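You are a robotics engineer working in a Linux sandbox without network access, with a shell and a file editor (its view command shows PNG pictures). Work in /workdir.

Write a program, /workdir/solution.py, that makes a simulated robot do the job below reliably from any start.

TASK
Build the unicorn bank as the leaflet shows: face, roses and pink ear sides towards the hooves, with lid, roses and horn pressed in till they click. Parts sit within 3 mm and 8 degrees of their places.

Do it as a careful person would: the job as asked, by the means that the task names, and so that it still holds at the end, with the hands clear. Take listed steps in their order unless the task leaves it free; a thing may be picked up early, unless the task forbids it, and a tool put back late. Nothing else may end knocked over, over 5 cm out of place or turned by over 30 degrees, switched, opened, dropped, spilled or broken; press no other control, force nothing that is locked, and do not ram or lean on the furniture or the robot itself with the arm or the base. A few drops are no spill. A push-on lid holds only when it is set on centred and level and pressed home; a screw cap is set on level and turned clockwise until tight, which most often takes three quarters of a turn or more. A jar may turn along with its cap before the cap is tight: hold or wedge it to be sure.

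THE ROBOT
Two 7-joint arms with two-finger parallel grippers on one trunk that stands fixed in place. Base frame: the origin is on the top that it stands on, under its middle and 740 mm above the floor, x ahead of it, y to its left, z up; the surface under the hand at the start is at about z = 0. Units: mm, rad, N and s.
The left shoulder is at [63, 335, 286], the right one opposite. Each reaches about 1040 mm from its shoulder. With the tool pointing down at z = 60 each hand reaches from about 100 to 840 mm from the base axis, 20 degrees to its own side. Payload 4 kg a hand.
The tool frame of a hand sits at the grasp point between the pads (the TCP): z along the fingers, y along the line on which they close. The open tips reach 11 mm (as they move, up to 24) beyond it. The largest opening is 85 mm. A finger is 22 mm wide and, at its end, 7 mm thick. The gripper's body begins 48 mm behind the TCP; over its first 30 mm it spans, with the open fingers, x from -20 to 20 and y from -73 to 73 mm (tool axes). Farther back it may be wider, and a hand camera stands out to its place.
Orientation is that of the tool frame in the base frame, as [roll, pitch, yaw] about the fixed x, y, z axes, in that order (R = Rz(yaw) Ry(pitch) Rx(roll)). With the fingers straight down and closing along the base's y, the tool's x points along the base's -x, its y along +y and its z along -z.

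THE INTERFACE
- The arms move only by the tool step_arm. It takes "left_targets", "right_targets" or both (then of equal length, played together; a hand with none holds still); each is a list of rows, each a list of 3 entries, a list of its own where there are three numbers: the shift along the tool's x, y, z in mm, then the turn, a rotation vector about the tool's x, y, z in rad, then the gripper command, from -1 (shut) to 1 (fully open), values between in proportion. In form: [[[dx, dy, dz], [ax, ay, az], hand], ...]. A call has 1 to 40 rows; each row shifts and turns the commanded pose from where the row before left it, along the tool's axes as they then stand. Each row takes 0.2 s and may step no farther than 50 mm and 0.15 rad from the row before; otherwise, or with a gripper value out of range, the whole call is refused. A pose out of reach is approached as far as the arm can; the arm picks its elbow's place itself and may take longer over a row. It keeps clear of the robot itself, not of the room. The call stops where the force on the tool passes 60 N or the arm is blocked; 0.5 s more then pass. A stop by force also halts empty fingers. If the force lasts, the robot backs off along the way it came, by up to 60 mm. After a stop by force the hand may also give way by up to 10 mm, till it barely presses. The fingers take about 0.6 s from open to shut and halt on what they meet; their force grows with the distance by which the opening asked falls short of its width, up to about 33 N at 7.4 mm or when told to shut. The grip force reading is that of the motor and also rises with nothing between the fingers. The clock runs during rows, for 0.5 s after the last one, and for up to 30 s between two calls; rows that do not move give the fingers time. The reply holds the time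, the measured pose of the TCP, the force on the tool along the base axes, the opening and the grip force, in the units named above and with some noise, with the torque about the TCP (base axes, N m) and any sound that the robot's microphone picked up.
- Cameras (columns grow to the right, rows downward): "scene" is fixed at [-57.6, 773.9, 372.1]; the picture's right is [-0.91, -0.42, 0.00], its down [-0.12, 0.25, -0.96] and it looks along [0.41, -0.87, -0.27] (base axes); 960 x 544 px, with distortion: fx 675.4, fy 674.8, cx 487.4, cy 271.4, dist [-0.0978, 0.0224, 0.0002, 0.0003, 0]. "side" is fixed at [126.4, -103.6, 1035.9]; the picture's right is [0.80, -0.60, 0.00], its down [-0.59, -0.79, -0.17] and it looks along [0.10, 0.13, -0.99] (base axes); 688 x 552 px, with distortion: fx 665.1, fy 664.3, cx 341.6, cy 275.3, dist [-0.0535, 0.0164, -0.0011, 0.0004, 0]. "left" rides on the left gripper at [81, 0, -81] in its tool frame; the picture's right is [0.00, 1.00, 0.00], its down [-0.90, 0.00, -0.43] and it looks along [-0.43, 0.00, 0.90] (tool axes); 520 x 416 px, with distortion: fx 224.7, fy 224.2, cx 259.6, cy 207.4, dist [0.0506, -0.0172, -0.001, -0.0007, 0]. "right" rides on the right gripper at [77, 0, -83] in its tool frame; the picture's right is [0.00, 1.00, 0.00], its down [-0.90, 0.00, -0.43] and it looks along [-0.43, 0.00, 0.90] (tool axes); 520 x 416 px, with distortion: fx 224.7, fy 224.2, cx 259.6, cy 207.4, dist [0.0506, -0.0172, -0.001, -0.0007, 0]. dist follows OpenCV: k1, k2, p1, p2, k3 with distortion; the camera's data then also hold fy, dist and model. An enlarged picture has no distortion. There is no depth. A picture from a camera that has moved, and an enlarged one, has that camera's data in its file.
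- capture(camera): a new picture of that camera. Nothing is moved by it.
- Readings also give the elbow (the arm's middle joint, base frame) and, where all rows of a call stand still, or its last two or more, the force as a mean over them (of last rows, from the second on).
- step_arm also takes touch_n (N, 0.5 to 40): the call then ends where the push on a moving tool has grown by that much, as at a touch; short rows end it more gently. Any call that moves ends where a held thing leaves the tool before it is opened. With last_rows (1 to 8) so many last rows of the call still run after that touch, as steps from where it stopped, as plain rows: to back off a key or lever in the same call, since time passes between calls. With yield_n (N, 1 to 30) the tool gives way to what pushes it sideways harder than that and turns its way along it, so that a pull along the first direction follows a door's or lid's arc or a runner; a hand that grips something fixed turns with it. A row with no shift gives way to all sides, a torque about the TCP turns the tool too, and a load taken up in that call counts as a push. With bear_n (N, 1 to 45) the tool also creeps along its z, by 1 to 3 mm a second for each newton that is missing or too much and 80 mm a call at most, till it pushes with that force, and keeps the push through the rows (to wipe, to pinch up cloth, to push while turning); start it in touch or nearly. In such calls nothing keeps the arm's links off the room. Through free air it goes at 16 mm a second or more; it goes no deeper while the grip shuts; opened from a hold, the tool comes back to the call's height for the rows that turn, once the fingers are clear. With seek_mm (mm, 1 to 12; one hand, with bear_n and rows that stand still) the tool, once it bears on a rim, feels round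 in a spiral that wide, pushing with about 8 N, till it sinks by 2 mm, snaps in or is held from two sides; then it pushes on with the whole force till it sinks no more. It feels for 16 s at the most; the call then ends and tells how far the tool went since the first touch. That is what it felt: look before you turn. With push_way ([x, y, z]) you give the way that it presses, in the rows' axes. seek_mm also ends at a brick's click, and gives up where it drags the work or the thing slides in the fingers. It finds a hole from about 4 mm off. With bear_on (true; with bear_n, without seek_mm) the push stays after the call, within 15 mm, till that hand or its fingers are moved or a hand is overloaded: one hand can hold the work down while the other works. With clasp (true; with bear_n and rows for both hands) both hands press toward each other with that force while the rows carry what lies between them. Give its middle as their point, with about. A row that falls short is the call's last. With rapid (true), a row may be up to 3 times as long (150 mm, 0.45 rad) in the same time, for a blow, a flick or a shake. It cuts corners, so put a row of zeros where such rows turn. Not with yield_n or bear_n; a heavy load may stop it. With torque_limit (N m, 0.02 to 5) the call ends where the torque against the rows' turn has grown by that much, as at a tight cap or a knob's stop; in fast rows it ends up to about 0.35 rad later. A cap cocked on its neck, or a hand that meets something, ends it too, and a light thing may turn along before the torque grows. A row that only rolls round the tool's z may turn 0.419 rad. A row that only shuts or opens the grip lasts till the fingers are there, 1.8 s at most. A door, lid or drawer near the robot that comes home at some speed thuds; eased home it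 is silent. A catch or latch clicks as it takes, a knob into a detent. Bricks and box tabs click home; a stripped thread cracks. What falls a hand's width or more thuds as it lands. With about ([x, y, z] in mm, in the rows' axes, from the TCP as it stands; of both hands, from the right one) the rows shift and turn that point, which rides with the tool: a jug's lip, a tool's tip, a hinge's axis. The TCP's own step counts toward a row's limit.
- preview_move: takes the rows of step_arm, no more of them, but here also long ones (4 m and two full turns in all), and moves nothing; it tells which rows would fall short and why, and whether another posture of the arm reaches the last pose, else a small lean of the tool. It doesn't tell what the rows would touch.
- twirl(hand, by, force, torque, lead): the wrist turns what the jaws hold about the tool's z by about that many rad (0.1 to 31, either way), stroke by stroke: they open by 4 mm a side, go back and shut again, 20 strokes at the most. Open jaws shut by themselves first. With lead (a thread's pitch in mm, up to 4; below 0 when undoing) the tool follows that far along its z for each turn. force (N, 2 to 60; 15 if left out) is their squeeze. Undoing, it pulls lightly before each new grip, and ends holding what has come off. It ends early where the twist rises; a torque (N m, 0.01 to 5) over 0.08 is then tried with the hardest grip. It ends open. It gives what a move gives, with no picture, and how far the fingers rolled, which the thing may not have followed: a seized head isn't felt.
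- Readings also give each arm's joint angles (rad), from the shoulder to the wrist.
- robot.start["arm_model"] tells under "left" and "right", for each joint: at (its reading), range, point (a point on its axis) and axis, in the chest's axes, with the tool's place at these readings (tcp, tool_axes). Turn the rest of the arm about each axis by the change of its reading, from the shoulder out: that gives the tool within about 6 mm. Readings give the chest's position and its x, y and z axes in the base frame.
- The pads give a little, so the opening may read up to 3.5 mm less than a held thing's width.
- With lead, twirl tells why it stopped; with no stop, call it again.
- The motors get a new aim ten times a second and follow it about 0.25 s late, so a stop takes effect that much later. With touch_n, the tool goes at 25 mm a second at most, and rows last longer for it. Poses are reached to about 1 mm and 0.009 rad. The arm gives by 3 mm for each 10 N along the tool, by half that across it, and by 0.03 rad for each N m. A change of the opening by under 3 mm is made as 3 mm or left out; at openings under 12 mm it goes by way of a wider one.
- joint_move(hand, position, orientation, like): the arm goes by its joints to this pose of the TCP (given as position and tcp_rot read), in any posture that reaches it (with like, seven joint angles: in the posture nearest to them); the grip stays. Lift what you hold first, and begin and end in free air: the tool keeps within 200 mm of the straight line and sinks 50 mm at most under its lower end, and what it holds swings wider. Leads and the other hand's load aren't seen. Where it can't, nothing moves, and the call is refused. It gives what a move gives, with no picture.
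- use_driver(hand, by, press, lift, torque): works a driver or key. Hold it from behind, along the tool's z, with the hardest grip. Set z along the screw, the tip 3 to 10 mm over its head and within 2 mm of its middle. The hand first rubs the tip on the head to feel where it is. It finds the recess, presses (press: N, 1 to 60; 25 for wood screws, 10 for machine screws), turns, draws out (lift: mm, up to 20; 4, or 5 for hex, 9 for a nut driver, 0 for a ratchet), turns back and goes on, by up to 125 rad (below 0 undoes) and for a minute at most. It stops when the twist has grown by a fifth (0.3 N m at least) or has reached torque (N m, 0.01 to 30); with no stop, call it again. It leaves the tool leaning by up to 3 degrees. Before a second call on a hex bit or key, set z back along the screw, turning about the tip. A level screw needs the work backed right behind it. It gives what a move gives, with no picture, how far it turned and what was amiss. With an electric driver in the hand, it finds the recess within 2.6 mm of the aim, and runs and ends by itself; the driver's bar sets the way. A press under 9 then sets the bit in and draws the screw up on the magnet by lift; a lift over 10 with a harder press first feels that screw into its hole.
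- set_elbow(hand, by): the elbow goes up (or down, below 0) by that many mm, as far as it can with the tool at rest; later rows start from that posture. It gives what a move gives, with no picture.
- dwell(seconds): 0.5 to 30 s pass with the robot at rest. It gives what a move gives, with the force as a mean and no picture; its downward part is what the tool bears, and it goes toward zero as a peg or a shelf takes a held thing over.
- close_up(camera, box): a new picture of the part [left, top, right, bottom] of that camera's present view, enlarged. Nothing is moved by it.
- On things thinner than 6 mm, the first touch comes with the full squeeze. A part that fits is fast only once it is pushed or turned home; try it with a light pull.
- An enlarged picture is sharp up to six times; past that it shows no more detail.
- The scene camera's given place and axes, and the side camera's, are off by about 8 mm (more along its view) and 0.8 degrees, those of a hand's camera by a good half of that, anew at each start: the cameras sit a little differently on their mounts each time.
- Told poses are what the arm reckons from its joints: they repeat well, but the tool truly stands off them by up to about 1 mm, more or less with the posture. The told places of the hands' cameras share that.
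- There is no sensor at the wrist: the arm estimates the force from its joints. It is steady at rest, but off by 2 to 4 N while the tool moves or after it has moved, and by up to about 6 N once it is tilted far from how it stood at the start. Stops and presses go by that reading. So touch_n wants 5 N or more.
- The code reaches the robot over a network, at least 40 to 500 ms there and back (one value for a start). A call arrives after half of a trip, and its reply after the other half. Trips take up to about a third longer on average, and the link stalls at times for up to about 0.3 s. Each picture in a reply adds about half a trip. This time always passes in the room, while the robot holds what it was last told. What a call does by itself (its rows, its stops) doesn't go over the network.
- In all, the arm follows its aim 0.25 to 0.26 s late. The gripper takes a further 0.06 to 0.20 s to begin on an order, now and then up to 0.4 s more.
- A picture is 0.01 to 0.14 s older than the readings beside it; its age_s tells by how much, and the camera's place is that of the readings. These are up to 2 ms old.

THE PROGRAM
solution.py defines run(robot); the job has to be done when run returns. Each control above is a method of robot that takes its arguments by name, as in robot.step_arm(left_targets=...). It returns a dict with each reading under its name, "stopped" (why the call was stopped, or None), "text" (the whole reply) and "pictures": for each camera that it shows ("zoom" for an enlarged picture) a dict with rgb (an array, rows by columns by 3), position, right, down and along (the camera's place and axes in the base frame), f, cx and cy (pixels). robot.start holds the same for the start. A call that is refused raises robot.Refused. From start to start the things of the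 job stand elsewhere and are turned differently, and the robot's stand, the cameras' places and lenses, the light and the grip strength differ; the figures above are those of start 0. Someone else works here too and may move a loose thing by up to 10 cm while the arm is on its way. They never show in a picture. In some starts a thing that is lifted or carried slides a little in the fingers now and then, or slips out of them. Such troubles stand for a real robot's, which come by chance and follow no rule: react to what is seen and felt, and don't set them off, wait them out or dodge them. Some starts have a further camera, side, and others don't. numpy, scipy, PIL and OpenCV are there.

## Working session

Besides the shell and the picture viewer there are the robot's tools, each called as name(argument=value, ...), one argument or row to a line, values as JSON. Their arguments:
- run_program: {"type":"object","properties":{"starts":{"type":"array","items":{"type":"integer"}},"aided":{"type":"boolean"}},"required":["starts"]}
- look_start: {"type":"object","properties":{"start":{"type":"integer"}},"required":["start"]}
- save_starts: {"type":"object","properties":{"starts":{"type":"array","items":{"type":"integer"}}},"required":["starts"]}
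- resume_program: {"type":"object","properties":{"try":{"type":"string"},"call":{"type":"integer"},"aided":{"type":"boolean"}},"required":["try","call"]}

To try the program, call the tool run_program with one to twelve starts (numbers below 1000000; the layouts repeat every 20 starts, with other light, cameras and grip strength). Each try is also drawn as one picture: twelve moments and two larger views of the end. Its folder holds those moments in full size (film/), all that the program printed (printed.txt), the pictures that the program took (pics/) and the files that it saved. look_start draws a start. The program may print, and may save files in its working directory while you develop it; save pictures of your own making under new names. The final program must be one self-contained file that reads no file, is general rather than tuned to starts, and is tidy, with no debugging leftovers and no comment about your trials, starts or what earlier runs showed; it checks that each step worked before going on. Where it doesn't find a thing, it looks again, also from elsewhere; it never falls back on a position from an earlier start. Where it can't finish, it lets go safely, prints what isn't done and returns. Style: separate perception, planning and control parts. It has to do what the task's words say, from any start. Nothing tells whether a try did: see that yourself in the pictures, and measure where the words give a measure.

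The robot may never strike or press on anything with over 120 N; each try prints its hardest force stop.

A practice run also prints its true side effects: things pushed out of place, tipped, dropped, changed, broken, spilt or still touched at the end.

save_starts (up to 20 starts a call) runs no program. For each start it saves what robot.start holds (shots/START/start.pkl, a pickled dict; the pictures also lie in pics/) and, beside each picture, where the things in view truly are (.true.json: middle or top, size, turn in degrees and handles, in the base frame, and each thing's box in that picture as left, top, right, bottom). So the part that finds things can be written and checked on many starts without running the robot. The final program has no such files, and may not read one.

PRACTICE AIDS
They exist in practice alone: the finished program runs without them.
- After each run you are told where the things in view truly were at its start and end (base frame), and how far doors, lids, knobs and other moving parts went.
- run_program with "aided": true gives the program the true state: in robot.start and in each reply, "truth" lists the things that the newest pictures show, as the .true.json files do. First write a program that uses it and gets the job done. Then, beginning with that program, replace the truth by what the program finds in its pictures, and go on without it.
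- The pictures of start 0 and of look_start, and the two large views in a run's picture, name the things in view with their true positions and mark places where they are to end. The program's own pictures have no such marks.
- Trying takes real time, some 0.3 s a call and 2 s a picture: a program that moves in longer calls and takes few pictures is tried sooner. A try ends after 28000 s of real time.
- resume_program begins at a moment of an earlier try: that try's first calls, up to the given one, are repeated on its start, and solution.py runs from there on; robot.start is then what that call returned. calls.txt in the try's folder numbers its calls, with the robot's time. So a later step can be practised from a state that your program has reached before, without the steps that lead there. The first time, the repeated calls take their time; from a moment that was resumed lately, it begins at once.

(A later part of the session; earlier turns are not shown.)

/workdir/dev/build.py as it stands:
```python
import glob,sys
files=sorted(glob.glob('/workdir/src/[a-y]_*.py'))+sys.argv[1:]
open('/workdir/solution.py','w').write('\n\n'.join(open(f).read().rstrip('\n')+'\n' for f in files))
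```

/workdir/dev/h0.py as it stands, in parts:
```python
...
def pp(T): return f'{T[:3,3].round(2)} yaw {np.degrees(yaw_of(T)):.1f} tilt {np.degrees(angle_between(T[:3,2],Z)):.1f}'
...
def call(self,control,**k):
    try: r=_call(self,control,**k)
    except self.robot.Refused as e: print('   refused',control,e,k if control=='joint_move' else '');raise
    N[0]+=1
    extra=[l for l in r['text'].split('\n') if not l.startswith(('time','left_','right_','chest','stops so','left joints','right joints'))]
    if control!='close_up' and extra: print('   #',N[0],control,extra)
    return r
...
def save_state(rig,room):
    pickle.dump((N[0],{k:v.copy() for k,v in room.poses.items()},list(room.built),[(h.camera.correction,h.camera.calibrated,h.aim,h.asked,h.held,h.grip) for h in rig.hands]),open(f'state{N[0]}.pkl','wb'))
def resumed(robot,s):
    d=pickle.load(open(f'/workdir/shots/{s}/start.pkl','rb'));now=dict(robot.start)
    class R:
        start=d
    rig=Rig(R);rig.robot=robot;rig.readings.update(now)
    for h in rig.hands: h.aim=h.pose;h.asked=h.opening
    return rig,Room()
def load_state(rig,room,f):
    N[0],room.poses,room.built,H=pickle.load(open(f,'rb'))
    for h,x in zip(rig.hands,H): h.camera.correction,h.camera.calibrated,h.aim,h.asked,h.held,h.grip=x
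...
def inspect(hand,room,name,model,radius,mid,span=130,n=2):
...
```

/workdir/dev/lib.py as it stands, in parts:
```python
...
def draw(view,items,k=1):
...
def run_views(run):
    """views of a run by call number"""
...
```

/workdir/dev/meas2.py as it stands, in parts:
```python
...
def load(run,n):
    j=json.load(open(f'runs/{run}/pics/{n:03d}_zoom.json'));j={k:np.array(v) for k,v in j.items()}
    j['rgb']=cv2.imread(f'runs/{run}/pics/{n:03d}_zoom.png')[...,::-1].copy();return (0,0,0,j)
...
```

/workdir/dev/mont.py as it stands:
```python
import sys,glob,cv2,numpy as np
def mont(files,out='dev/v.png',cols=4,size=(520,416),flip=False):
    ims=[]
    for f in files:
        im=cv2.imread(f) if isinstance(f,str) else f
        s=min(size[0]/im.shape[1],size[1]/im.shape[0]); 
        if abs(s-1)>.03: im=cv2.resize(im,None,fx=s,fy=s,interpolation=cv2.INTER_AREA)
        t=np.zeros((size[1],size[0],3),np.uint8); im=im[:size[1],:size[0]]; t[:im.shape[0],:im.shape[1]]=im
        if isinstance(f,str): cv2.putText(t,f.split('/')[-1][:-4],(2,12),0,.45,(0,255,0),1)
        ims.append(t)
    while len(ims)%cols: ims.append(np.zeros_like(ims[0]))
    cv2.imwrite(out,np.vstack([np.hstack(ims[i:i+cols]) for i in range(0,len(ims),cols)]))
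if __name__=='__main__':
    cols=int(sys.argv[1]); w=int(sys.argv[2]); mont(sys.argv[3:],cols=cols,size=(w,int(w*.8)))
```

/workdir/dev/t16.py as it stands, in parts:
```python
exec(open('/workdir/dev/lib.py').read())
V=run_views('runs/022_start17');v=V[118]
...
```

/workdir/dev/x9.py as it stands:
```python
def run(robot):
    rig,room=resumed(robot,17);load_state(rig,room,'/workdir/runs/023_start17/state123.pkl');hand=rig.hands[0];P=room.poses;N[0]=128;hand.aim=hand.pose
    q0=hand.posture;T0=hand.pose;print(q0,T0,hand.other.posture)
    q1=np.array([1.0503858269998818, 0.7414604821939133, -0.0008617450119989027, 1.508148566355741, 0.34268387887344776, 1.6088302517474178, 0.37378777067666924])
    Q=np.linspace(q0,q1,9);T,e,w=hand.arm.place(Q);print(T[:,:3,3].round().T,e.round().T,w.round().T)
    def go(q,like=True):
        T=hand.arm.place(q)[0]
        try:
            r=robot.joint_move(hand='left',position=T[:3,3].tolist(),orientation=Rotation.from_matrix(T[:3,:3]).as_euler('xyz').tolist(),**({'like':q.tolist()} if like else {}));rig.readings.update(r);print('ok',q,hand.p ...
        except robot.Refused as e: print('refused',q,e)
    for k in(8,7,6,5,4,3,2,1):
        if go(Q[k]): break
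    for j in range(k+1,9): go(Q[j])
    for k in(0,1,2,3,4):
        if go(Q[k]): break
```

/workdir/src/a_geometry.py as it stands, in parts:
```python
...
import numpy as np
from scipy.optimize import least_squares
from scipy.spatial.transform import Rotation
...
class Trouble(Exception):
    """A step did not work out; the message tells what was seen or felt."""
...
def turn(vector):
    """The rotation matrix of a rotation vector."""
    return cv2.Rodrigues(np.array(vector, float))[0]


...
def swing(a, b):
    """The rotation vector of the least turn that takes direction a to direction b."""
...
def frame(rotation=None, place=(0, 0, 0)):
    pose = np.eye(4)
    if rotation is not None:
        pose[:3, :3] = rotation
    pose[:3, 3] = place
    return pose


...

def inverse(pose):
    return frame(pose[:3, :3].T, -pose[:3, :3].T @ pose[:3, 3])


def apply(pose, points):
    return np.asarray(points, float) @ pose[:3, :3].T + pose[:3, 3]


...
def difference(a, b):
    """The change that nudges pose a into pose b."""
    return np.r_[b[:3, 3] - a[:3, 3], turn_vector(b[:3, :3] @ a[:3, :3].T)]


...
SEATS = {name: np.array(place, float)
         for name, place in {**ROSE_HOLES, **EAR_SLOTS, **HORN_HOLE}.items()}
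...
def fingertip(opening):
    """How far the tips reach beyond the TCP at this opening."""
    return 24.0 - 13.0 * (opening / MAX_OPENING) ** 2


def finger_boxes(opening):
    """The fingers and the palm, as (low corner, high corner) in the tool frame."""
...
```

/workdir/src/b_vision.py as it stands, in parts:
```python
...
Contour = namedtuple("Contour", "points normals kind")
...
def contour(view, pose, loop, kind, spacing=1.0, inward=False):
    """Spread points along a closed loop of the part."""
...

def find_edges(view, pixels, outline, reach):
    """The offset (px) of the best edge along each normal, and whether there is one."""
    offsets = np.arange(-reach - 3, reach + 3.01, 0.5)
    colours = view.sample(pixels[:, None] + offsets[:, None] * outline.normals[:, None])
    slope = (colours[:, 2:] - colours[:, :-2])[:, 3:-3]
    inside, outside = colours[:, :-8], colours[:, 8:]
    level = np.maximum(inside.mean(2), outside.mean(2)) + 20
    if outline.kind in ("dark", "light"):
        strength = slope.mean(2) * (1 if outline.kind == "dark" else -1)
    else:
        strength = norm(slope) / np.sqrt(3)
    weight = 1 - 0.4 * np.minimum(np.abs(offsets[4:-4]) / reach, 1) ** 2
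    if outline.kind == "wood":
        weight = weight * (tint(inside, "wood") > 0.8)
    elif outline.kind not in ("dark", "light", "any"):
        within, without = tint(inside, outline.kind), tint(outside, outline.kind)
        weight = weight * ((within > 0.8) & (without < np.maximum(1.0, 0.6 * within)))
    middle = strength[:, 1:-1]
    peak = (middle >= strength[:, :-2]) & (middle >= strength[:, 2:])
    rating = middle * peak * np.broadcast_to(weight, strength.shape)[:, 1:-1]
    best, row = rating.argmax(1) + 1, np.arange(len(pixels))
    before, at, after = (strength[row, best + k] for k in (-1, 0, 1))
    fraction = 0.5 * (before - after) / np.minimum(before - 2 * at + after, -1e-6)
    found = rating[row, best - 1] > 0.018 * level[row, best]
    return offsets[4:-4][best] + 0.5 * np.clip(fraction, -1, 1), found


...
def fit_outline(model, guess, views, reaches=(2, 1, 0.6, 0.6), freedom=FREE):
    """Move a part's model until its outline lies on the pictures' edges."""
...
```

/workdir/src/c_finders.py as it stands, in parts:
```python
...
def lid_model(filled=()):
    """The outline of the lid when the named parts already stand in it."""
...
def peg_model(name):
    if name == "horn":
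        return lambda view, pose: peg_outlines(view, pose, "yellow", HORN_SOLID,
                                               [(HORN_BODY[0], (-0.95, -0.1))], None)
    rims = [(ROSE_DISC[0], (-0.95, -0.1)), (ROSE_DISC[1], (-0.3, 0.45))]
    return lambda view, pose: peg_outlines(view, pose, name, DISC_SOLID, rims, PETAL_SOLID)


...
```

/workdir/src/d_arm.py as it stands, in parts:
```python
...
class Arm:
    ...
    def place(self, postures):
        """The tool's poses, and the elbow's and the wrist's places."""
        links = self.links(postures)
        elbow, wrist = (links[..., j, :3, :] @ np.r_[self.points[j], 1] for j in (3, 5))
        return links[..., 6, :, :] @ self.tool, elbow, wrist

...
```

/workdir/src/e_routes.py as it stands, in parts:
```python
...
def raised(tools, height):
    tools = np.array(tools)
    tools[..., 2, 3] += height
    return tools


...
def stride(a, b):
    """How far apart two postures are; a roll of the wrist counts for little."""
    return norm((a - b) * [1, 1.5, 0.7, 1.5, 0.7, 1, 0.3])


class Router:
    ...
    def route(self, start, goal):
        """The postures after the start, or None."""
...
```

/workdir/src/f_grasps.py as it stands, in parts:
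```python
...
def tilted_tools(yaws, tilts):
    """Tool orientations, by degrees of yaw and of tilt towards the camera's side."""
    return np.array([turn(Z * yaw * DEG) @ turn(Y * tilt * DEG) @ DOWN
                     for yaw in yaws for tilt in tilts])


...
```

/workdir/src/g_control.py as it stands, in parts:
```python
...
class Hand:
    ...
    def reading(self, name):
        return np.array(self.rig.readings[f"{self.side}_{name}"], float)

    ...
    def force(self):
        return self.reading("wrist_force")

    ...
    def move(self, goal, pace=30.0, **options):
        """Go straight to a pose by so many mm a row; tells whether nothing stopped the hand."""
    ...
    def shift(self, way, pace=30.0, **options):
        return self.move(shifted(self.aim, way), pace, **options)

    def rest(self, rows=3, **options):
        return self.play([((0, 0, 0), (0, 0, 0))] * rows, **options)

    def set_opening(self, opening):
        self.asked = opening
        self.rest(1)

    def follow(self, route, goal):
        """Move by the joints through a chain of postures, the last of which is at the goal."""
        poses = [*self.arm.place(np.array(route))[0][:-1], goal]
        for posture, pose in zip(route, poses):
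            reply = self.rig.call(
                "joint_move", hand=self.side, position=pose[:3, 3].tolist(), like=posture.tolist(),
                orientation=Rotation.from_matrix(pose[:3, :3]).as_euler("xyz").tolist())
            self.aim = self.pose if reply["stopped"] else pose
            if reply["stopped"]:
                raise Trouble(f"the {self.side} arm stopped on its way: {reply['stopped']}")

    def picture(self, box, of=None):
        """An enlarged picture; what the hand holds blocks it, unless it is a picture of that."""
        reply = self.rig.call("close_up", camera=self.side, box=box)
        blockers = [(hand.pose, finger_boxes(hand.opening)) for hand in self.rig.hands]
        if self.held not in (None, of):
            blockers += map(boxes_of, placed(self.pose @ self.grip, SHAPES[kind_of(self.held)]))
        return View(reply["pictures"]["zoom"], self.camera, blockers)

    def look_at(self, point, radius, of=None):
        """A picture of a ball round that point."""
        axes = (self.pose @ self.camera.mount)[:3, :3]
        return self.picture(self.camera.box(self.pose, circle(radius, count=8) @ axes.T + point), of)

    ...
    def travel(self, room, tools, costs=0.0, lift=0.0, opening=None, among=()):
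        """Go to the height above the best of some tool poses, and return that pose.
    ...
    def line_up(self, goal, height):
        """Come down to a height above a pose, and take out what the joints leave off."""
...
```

```bash
cd /workdir; cat > dev/t17.py <<'EOF'
exec(open('/workdir/dev/lib.py').read())
V=run_views('runs/023_start17');m=peg_model('blue');st=pickle.load(open('runs/023_start17/state139.pkl','rb'));grip=st[3][0][5]
def sqz(m,s,tool):
    def o(view,pose):
        S=tool@np.diag([1,s,1,1.])@inverse(tool);A=inverse(pose)@S@pose
        return [Contour(apply(A,c.points),c.normals,c.kind) for c in m(view,S@pose)]
    return o
def edges(view,pose): return [contour(view,pose,b[[[0,0,1,1],[k]*4,[0,1,1,0]],[[0],[1],[2]]].T,'any') for b in finger_boxes(view.opening)[::3][:2] for k in(0,1)]
ims=[]
for k in(126,131,139):
    v=V[k];T=v.tool@grip
    for s in(1,.97,.94,.91):
        f=fit_outline(sqz(m,s,v.tool),T,[v],(3,2,1.5,1,.6,.6,.6));g=inverse(T)@f.pose;print(k,v.opening,s,g[:3,3],g[:3,2],round(f.support,2))
    f=fit_outline(sqz(m,.94,v.tool),T,[v],(3,2,1.5,1,.6,.6,.6));b=v.blockers;v.blockers=[];ims.append(draw(v,[(sqz(m,.94,v.tool),f.pose),(edges,v.tool),(m,T)],1.2))
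mont(ims,cols=3,size=(624,499))
EOF
python3 dev/t17.py
```

```text
126 19.9 1 [ 2.286 -8.325 -4.016] [-0.049 -0.027  0.998] 0.78
126 19.9 0.97 [ 2.166 -5.157 -3.163] [-0.068 -0.005  0.998] 0.85
126 19.9 0.94 [ 2.103 -2.808 -2.57 ] [-0.08   0.008  0.997] 0.95
126 19.9 0.91 [ 2.047 -0.939 -2.105] [-0.089  0.022  0.996] 0.98
131 19.9 1 [  2.431 -10.784  -4.54 ] [-0.061 -0.059  0.996] 0.61
131 19.9 0.97 [ 2.391 -5.766 -3.217] [-0.064 -0.014  0.998] 0.85
131 19.9 0.94 [ 2.342 -2.237 -2.355] [-0.065  0.009  0.998] 0.91
131 19.9 0.91 [ 2.285  0.333 -1.674] [-0.079  0.019  0.997] 0.9
139 20.4 1 [ 2.218 -8.037 -3.743] [-0.073  0.019  0.997] 0.67
139 20.4 0.97 [ 2.224 -3.375 -2.976] [-0.069  0.     0.998] 0.81
139 20.4 0.94 [ 2.15  -1.096 -2.469] [-0.081  0.011  0.997] 0.93
139 20.4 0.91 [ 2.12   2.262 -1.602] [-0.081  0.037  0.996] 0.86
```

View /workdir/dev/v.png

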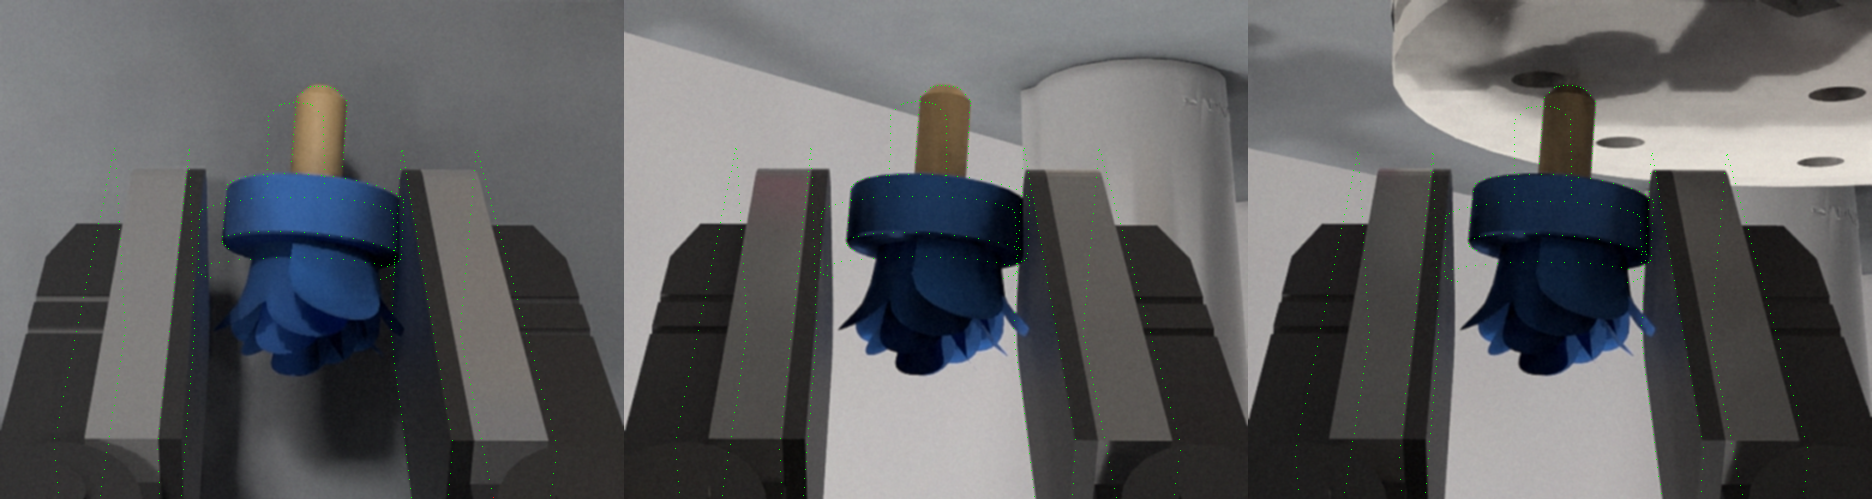

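```bash
cd /workdir; python3 - <<'EOF'
p='src/a_geometry.py';s=open(p).read()
s=s.replace("""def inverse(pose):
    return frame(pose[:3, :3].T, -pose[:3, :3].T @ pose[:3, 3])


""","").replace("from scipy.optimize","from numpy.linalg import inv as inverse\nfrom scipy.optimize")
open(p,'w').write(s)
p='src/b_vision.py';s=open(p).read()
s=s.replace("def find_edges(",'''def squeezed(model, tool, share):
    """The model of a soft part that the fingers press to a share of its width."""
    squeeze = tool @ np.diag([1, share, 1, 1]) @ inverse(tool)

    def outline(view, pose):
        return [part._replace(points=apply(inverse(pose) @ squeeze @ pose, part.points))
                for part in model(view, squeeze @ pose)]
    return outline


def find_edges(''')
open(p,'w').write(s)
p='src/g_control.py';s=open(p).read()
a=s.index("    def follow(");b=s.index("    def picture(")
s=s[:a]+'''    def swing_to(self, posture, pose=None):
        """Move by the joints; a move that is refused is tried in halves."""
        pose = self.arm.place(posture)[0] if pose is None else pose
        try:
            reply = self.rig.call(
                "joint_move", hand=self.side, position=pose[:3, 3].tolist(), like=posture.tolist(),
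                orientation=Rotation.from_matrix(pose[:3, :3]).as_euler("xyz").tolist())
        except self.rig.robot.Refused:
            if stride(self.posture, posture) < 0.3:
                raise
            self.swing_to((self.posture + posture) / 2)
            return self.swing_to(posture, pose)
        self.aim = self.pose if reply["stopped"] else pose
        if reply["stopped"]:
            raise Trouble(f"the {self.side} arm stopped on its way: {reply['stopped']}")

    def follow(self, route, goal):
        """Go through a chain of postures, the last of which is at the goal."""
        for posture in route[:-1]:
            self.swing_to(posture)
        self.swing_to(route[-1], goal)

'''+s[b:]
open(p,'w').write(s)
p='dev/h0.py';s=open(p).read()
s=s.replace("print('   refused',control,e,k if control=='joint_move' else '')","print('   refused',control,str(e)[:60])")
s+='''
def inhand(hand,model,width,mid,r):
    T=hand.pose@hand.grip;v=hand.look_at(apply(T,mid*Z),r,hand.held);f=fit_outline(squeezed(model,hand.pose,min(1,hand.opening/width)),T,[v],(3,2,1.5,1,.6,.6,.6));g=inverse(T)@f.pose
    print('in hand',N[0],hand.opening,hand.reading('finger_force'),g[:3,3],g[:3,2],round(f.support,2));hand.grip=inverse(hand.pose)@f.pose
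def press(hand,room,name,top,limit=25):
    P=room.poses;hand.set_opening(0);T=np.array([frame(R,apply(P['lid'],SEATS[name]+Z*(top+fingertip(0)))) for R in tilted_tools(range(0,360,15),[0])])
    tool=hand.travel(room,T,0,50,0,['lid','sleeve','cup',name]);hand.move(raised(tool,8));hand.rest(3);print(hand.force)
    for i in range(16):
        hand.shift(-1.5*Z,1);r=hand.rest(3);print(N[0],round(hand.pose[2,3]-fingertip(0)-P['lid'][2,3],2),hand.force,r.get('heard'))
        if hand.force[2]>limit: break
    hand.shift(50*Z);hand.set_opening(85)
'''
open(p,'w').write(s)
EOF
cat > dev/x10.py <<'EOF'
def run(robot):
    rig,room=resumed(robot,17);load_state(rig,room,'/workdir/runs/023_start17/state139.pkl');hand=rig.hands[0];P=room.poses;N[0]=139;hand.aim=hand.pose
    name='blue';model=peg_model(name);hand.shift(40*Z);inhand(hand,model,22,3,24)
    v=hand.look_at(P['lid'][:3,3],62);f=fit_outline(lid_model(),P['lid'],[v]);print('lid',N[0],pp(f.pose),round(f.support,2));P['lid']=f.pose
    def goal():
        T=hand.pose@hand.grip;G=frame(turn(swing(T[:3,2],Z))@T[:3,:3],apply(P['lid'],SEATS[name]+Z*11));return G@inverse(hand.grip)
    tool=goal();hand.line_up(tool,3);print('lined',difference(hand.pose,raised(tool,3)));inhand(hand,model,22,3,24);save_state(rig,room)
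    for d in(3,2,2,2):
        ok=hand.shift(-d*Z,.7,touch_n=5);hand.rest(3);print(ok,apply(inverse(P['lid']),(hand.pose@hand.grip)[:3,3])-SEATS[name],hand.force,hand.opening)
        if not ok: break
    inhand(hand,model,22,3,24)
    hand.set_opening(27);hand.rest(2);v=hand.look_at(apply(hand.pose@hand.grip,3*Z),24,name);f=fit_outline(model,hand.pose@hand.grip,[v],(6,4,3,2,1,.6));print('released',apply(inverse(P['lid']),f.pose[:3,3])-SEATS[name],f.pose[:3,2],f.support)
    hand.held=None;hand.shift(60*Z);hand.set_opening(85)
    P[name]=f.pose;inspect(hand,room,name,model,24,3);print(apply(inverse(P['lid']),P[name][:3,3])-SEATS[name]);save_state(rig,room)
    press(hand,room,name,16);inspect(hand,room,name,model,24,3);print(apply(inverse(P['lid']),P[name][:3,3])-SEATS[name]);save_state(rig,room)
EOF
python3 dev/build.py dev/h0.py dev/x10.py
```

```text
(no output)
```

resume_program(
  try="023_start17",
  call=139,
)

```text
start 17: the program ran to its end; ended at 310 s after 60 calls; force stops 0; side effects: none; picture: runs/025_start17/film.png
truly, at the start (base frame, mm): bank cup middle [331.0, 85.0, 45.0], turned -88.0 degrees; face sleeve middle [373.0, 451.0, 49.0], turned -26.0 degrees; foam ear middle [361.0, -50.0, 35.0], turned -97.0 degrees; foam ear middle [354.0, -105.0, 35.0], turned -97.0 degrees; maned bank lid middle [236.0, 336.0, 28.0], turned -158.0 degrees; peg rose middle [179.0, 213.0, 10.0], turned -10.0 degrees; peg rose middle [206.0, -14.0, 10.0], turned 62.0 degrees; peg rose middle [323.0, -46.0, 19.0], turned -52.0 degrees; peg horn middle [382.0, -105.0, 17.0], turned 130.0 degrees; bank first parts board middle [314.0, 339.0, 5.0], turned -87.0 degrees; bank second parts board middle [314.0, -100.0, 11.0], turned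 -97.0 degrees; leaflet middle [575.0, 89.0, 133.0], turned -90.0 degrees
truly, at the end (base frame, mm): bank cup middle [331.0, 81.0, 45.0], turned -89.0 degrees; face sleeve middle [339.0, 81.0, 47.0], turned -89.0 degrees; foam ear middle [354.0, -105.0, 35.0], turned -97.0 degrees; maned bank lid middle [339.0, 81.0, 100.0], turned -89.0 degrees; peg rose middle [316.0, 106.0, 97.0], turned -49.0 degrees; peg rose middle [206.0, -14.0, 10.0], turned 62.0 degrees; peg rose middle [323.0, -46.0, 19.0], turned -52.0 degrees; peg horn middle [382.0, -105.0, 17.0], turned 130.0 degrees; bank second parts board middle [314.0, -100.0, 11.0], turned -97.0 degrees; bank first parts board middle [313.0, 339.0, 5.0], turned -87.0 degrees; leaflet middle [575.0, 89.0, 133.0], turned -90.0 degrees
in hand 141 20.4 27.5 [ 2.417  0.519 -2.146] [-0.078  0.022  0.997] 0.89
lid 142 [339.38  80.65  94.76] yaw -87.9 tilt 0.1 0.99
lined [ 0.189  0.22   0.043  0.001  0.006 -0.002]
in hand 145 20.4 27.5 [-0.813 -0.723  0.296] [-0.007 -0.003  1.   ] 0.86
True [ 0.563 -0.912 12.2  ] [3.7 0.5 3.7] 20.4
True [ 0.461 -0.907  9.8  ] [ 4.  -0.3  4. ] 20.4
True [ 0.762 -0.816  7.6  ] [ 3.3 -0.5  4.4] 20.4
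True [ 0.186 -0.092  5.401] [ 3.5 -0.5  4.2] 20.4
in hand 154 20.4 27.1 [-0.084 -1.407 -0.438] [0.017 0.013 1.   ] 0.57
released [ 5.823 -5.608 -0.439] [0.008 0.018 1.   ] 0.5957446808510638
blue 161 [309.753 100.549  90.584] [0.035 0.053 0.998] 0.72
blue 163 [310.152 100.837  91.095] [0.047 0.062 0.997] 0.4
[ 4.257 -5.969 -3.668]
[ 2.1 -1.5 -0.3]
169 22.64 [ 2.6 -1.7 -0.1] None
171 20.74 [ 2.2 -2.   0.9] None
173 19.74 [ 2.5 -1.6  0.9] None
175 17.34 [ 1.4 -1.9  1.2] None
177 16.54 [ 1.6 -1.8  3.9] None
179 16.44 [ 1.3 -1.6  6.1] None
181 16.14 [ 0.7 -1.1 11. ] None
183 15.94 [ 1.5 -1.1 12.7] None
   # 184 step_arm ['heard: snap']
185 15.14 [ 0.7 -0.6 13.5] None
187 15.04 [ 0.4  0.1 18.1] None
189 14.94 [ 0.6  1.1 22.3] None
191 15.04 [ 0.2  1.4 24.6] None
193 14.94 [-0.3  1.  29. ] None
blue 197 [310.152 100.837  91.095] [0.047 0.062 0.997] 0.0
blue 199 [315.887 105.384  94.636] [-0.004  0.022  1.   ] 0.56
[-0.075 -0.074 -0.118]
```

```bash
cd /workdir && ls -la . src dev && wc -l src/*.py dev/*.py
```

```text
.:
total 104
drwxr-xr-x  8 agent agent  4096 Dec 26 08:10 .
drwxr-xr-x 22 root  root   4096 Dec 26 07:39 ..
drwxr-xr-x  2 agent agent  4096 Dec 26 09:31 dev
drwxr-xr-x  2 agent agent  4096 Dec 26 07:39 pics
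drwxr-xr-x 45 agent agent  4096 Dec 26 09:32 runs
drwxr-xr-x 22 agent agent  4096 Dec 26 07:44 shots
-rw-r--r--  1 agent agent 73460 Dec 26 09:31 solution.py
drwxr-xr-x  2 agent agent  4096 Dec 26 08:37 src
drwxr-xr-x  3 agent agent  4096 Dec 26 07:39 start0

dev:
total 6872
drwxr-xr-x 2 agent agent    4096 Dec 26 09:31 .
drwxr-xr-x 8 agent agent    4096 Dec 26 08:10 ..
-rw-r--r-- 1 agent agent    2295 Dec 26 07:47 base.py
-rw-r--r-- 1 agent agent     181 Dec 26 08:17 build.py
-rw-r--r-- 1 agent agent    2588 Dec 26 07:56 cal0.py
-rw-r--r-- 1 agent agent     320 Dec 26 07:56 cal17.npy
-rw-r--r-- 1 agent agent   18561 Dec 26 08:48 calfit17.pkl
-rw-r--r-- 1 agent agent   18561 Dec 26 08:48 calfit9.pkl
-rw-r--r-- 1 agent agent    5943 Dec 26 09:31 h0.py
-rw-r--r-- 1 agent agent    1147 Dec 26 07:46 leaf.py
-rw-r--r-- 1 agent agent    2642 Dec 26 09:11 lib.py
-rw-r--r-- 1 agent agent 2384308 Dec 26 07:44 m0.png
-rw-r--r-- 1 agent agent 2239304 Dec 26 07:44 m1.png
-rw-r--r-- 1 agent agent    2381 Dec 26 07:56 meas.py
-rw-r--r-- 1 agent agent    1750 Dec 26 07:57 meas2.py
-rw-r--r-- 1 agent agent     818 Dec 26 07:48 mont.py
-rw-r--r-- 1 agent agent     643 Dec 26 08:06 ortho.py
-rw-r--r-- 1 agent agent    1393 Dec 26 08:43 route.py
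-rw-r--r-- 1 agent agent    1853 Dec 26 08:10 t1.py
-rw-r--r-- 1 agent agent     628 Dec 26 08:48 t10.py
-rw-r--r-- 1 agent agent    1137 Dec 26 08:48 t11.py
-rw-r--r-- 1 agent agent    1008 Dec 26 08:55 t12.py
-rw-r--r-- 1 agent agent     994 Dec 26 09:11 t13.py
-rw-r--r-- 1 agent agent    1496 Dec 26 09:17 t14.py
-rw-r--r-- 1 agent agent    1065 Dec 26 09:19 t15.py
-rw-r--r-- 1 agent agent     449 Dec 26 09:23 t16.py
-rw-r--r-- 1 agent agent     965 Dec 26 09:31 t17.py
-rw-r--r-- 1 agent agent     671 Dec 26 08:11 t2.py
-rw-r--r-- 1 agent agent     736 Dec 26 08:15 t3.py
-rw-r--r-- 1 agent agent    1403 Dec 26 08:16 t4.py
-rw-r--r-- 1 agent agent     936 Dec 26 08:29 t5.py
-rw-r--r-- 1 agent agent    1050 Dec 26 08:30 t6.py
-rw-r--r-- 1 agent agent    1128 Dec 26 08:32 t7.py
-rw-r--r-- 1 agent agent     839 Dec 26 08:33 t8.py
-rw-r--r-- 1 agent agent     925 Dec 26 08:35 t9.py
-rw-r--r-- 1 agent agent     591 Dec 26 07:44 truths.py
-rw-r--r-- 1 agent agent  993081 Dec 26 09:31 v.png
-rw-r--r-- 1 agent agent 1188543 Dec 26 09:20 v2.png
-rw-r--r-- 1 agent agent    1679 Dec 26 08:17 x1.py
-rw-r--r-- 1 agent agent    1486 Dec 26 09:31 x10.py
-rw-r--r-- 1 agent agent    1267 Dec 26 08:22 x2.py
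-rw-r--r-- 1 agent agent     565 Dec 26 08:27 x3.py
-rw-r--r-- 1 agent agent    4312 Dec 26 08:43 x4.py
-rw-r--r-- 1 agent agent     802 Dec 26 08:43 x5.py
-rw-r--r-- 1 agent agent    2548 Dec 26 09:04 x6.py
-rw-r--r-- 1 agent agent    3221 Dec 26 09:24 x7.py
-rw-r--r-- 1 agent agent    1338 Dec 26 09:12 x8.py
-rw-r--r-- 1 agent agent    1011 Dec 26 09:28 x9.py

src:
total 80
drwxr-xr-x 2 agent agent  4096 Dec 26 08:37 .
drwxr-xr-x 8 agent agent  4096 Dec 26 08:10 ..
-rw-r--r-- 1 agent agent  7136 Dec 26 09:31 a_geometry.py
-rw-r--r-- 1 agent agent 12065 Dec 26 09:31 b_vision.py
-rw-r--r-- 1 agent agent 18486 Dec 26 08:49 c_finders.py
-rw-r--r-- 1 agent agent 11678 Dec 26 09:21 d_arm.py
-rw-r--r-- 1 agent agent  7153 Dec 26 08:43 e_routes.py
-rw-r--r-- 1 agent agent  2908 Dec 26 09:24 f_grasps.py
-rw-r--r-- 1 agent agent  6593 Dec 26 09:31 g_control.py
   204 src/a_geometry.py
   261 src/b_vision.py
   383 src/c_finders.py
   246 src/d_arm.py
   143 src/e_routes.py
    60 src/f_grasps.py
   153 src/g_control.py
    46 dev/base.py
     3 dev/build.py
    49 dev/cal0.py
    89 dev/h0.py
    22 dev/leaf.py
    43 dev/lib.py
    39 dev/meas.py
    28 dev/meas2.py
    14 dev/mont.py
    13 dev/ortho.py
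    20 dev/route.py
    31 dev/t1.py
    10 dev/t10.py
    20 dev/t11.py
    14 dev/t12.py
    16 dev/t13.py
    23 dev/t14.py
    17 dev/t15.py
     6 dev/t16.py
    15 dev/t17.py
    10 dev/t2.py
    12 dev/t3.py
    16 dev/t4.py
    15 dev/t5.py
    14 dev/t6.py
    18 dev/t7.py
    13 dev/t8.py
    13 dev/t9.py
    10 dev/truths.py
    18 dev/x1.py
    15 dev/x10.py
    18 dev/x2.py
    12 dev/x3.py
    57 dev/x4.py
    14 dev/x5.py
    33 dev/x6.py
    37 dev/x7.py
    19 dev/x8.py
    15 dev/x9.py
  2327 total
```

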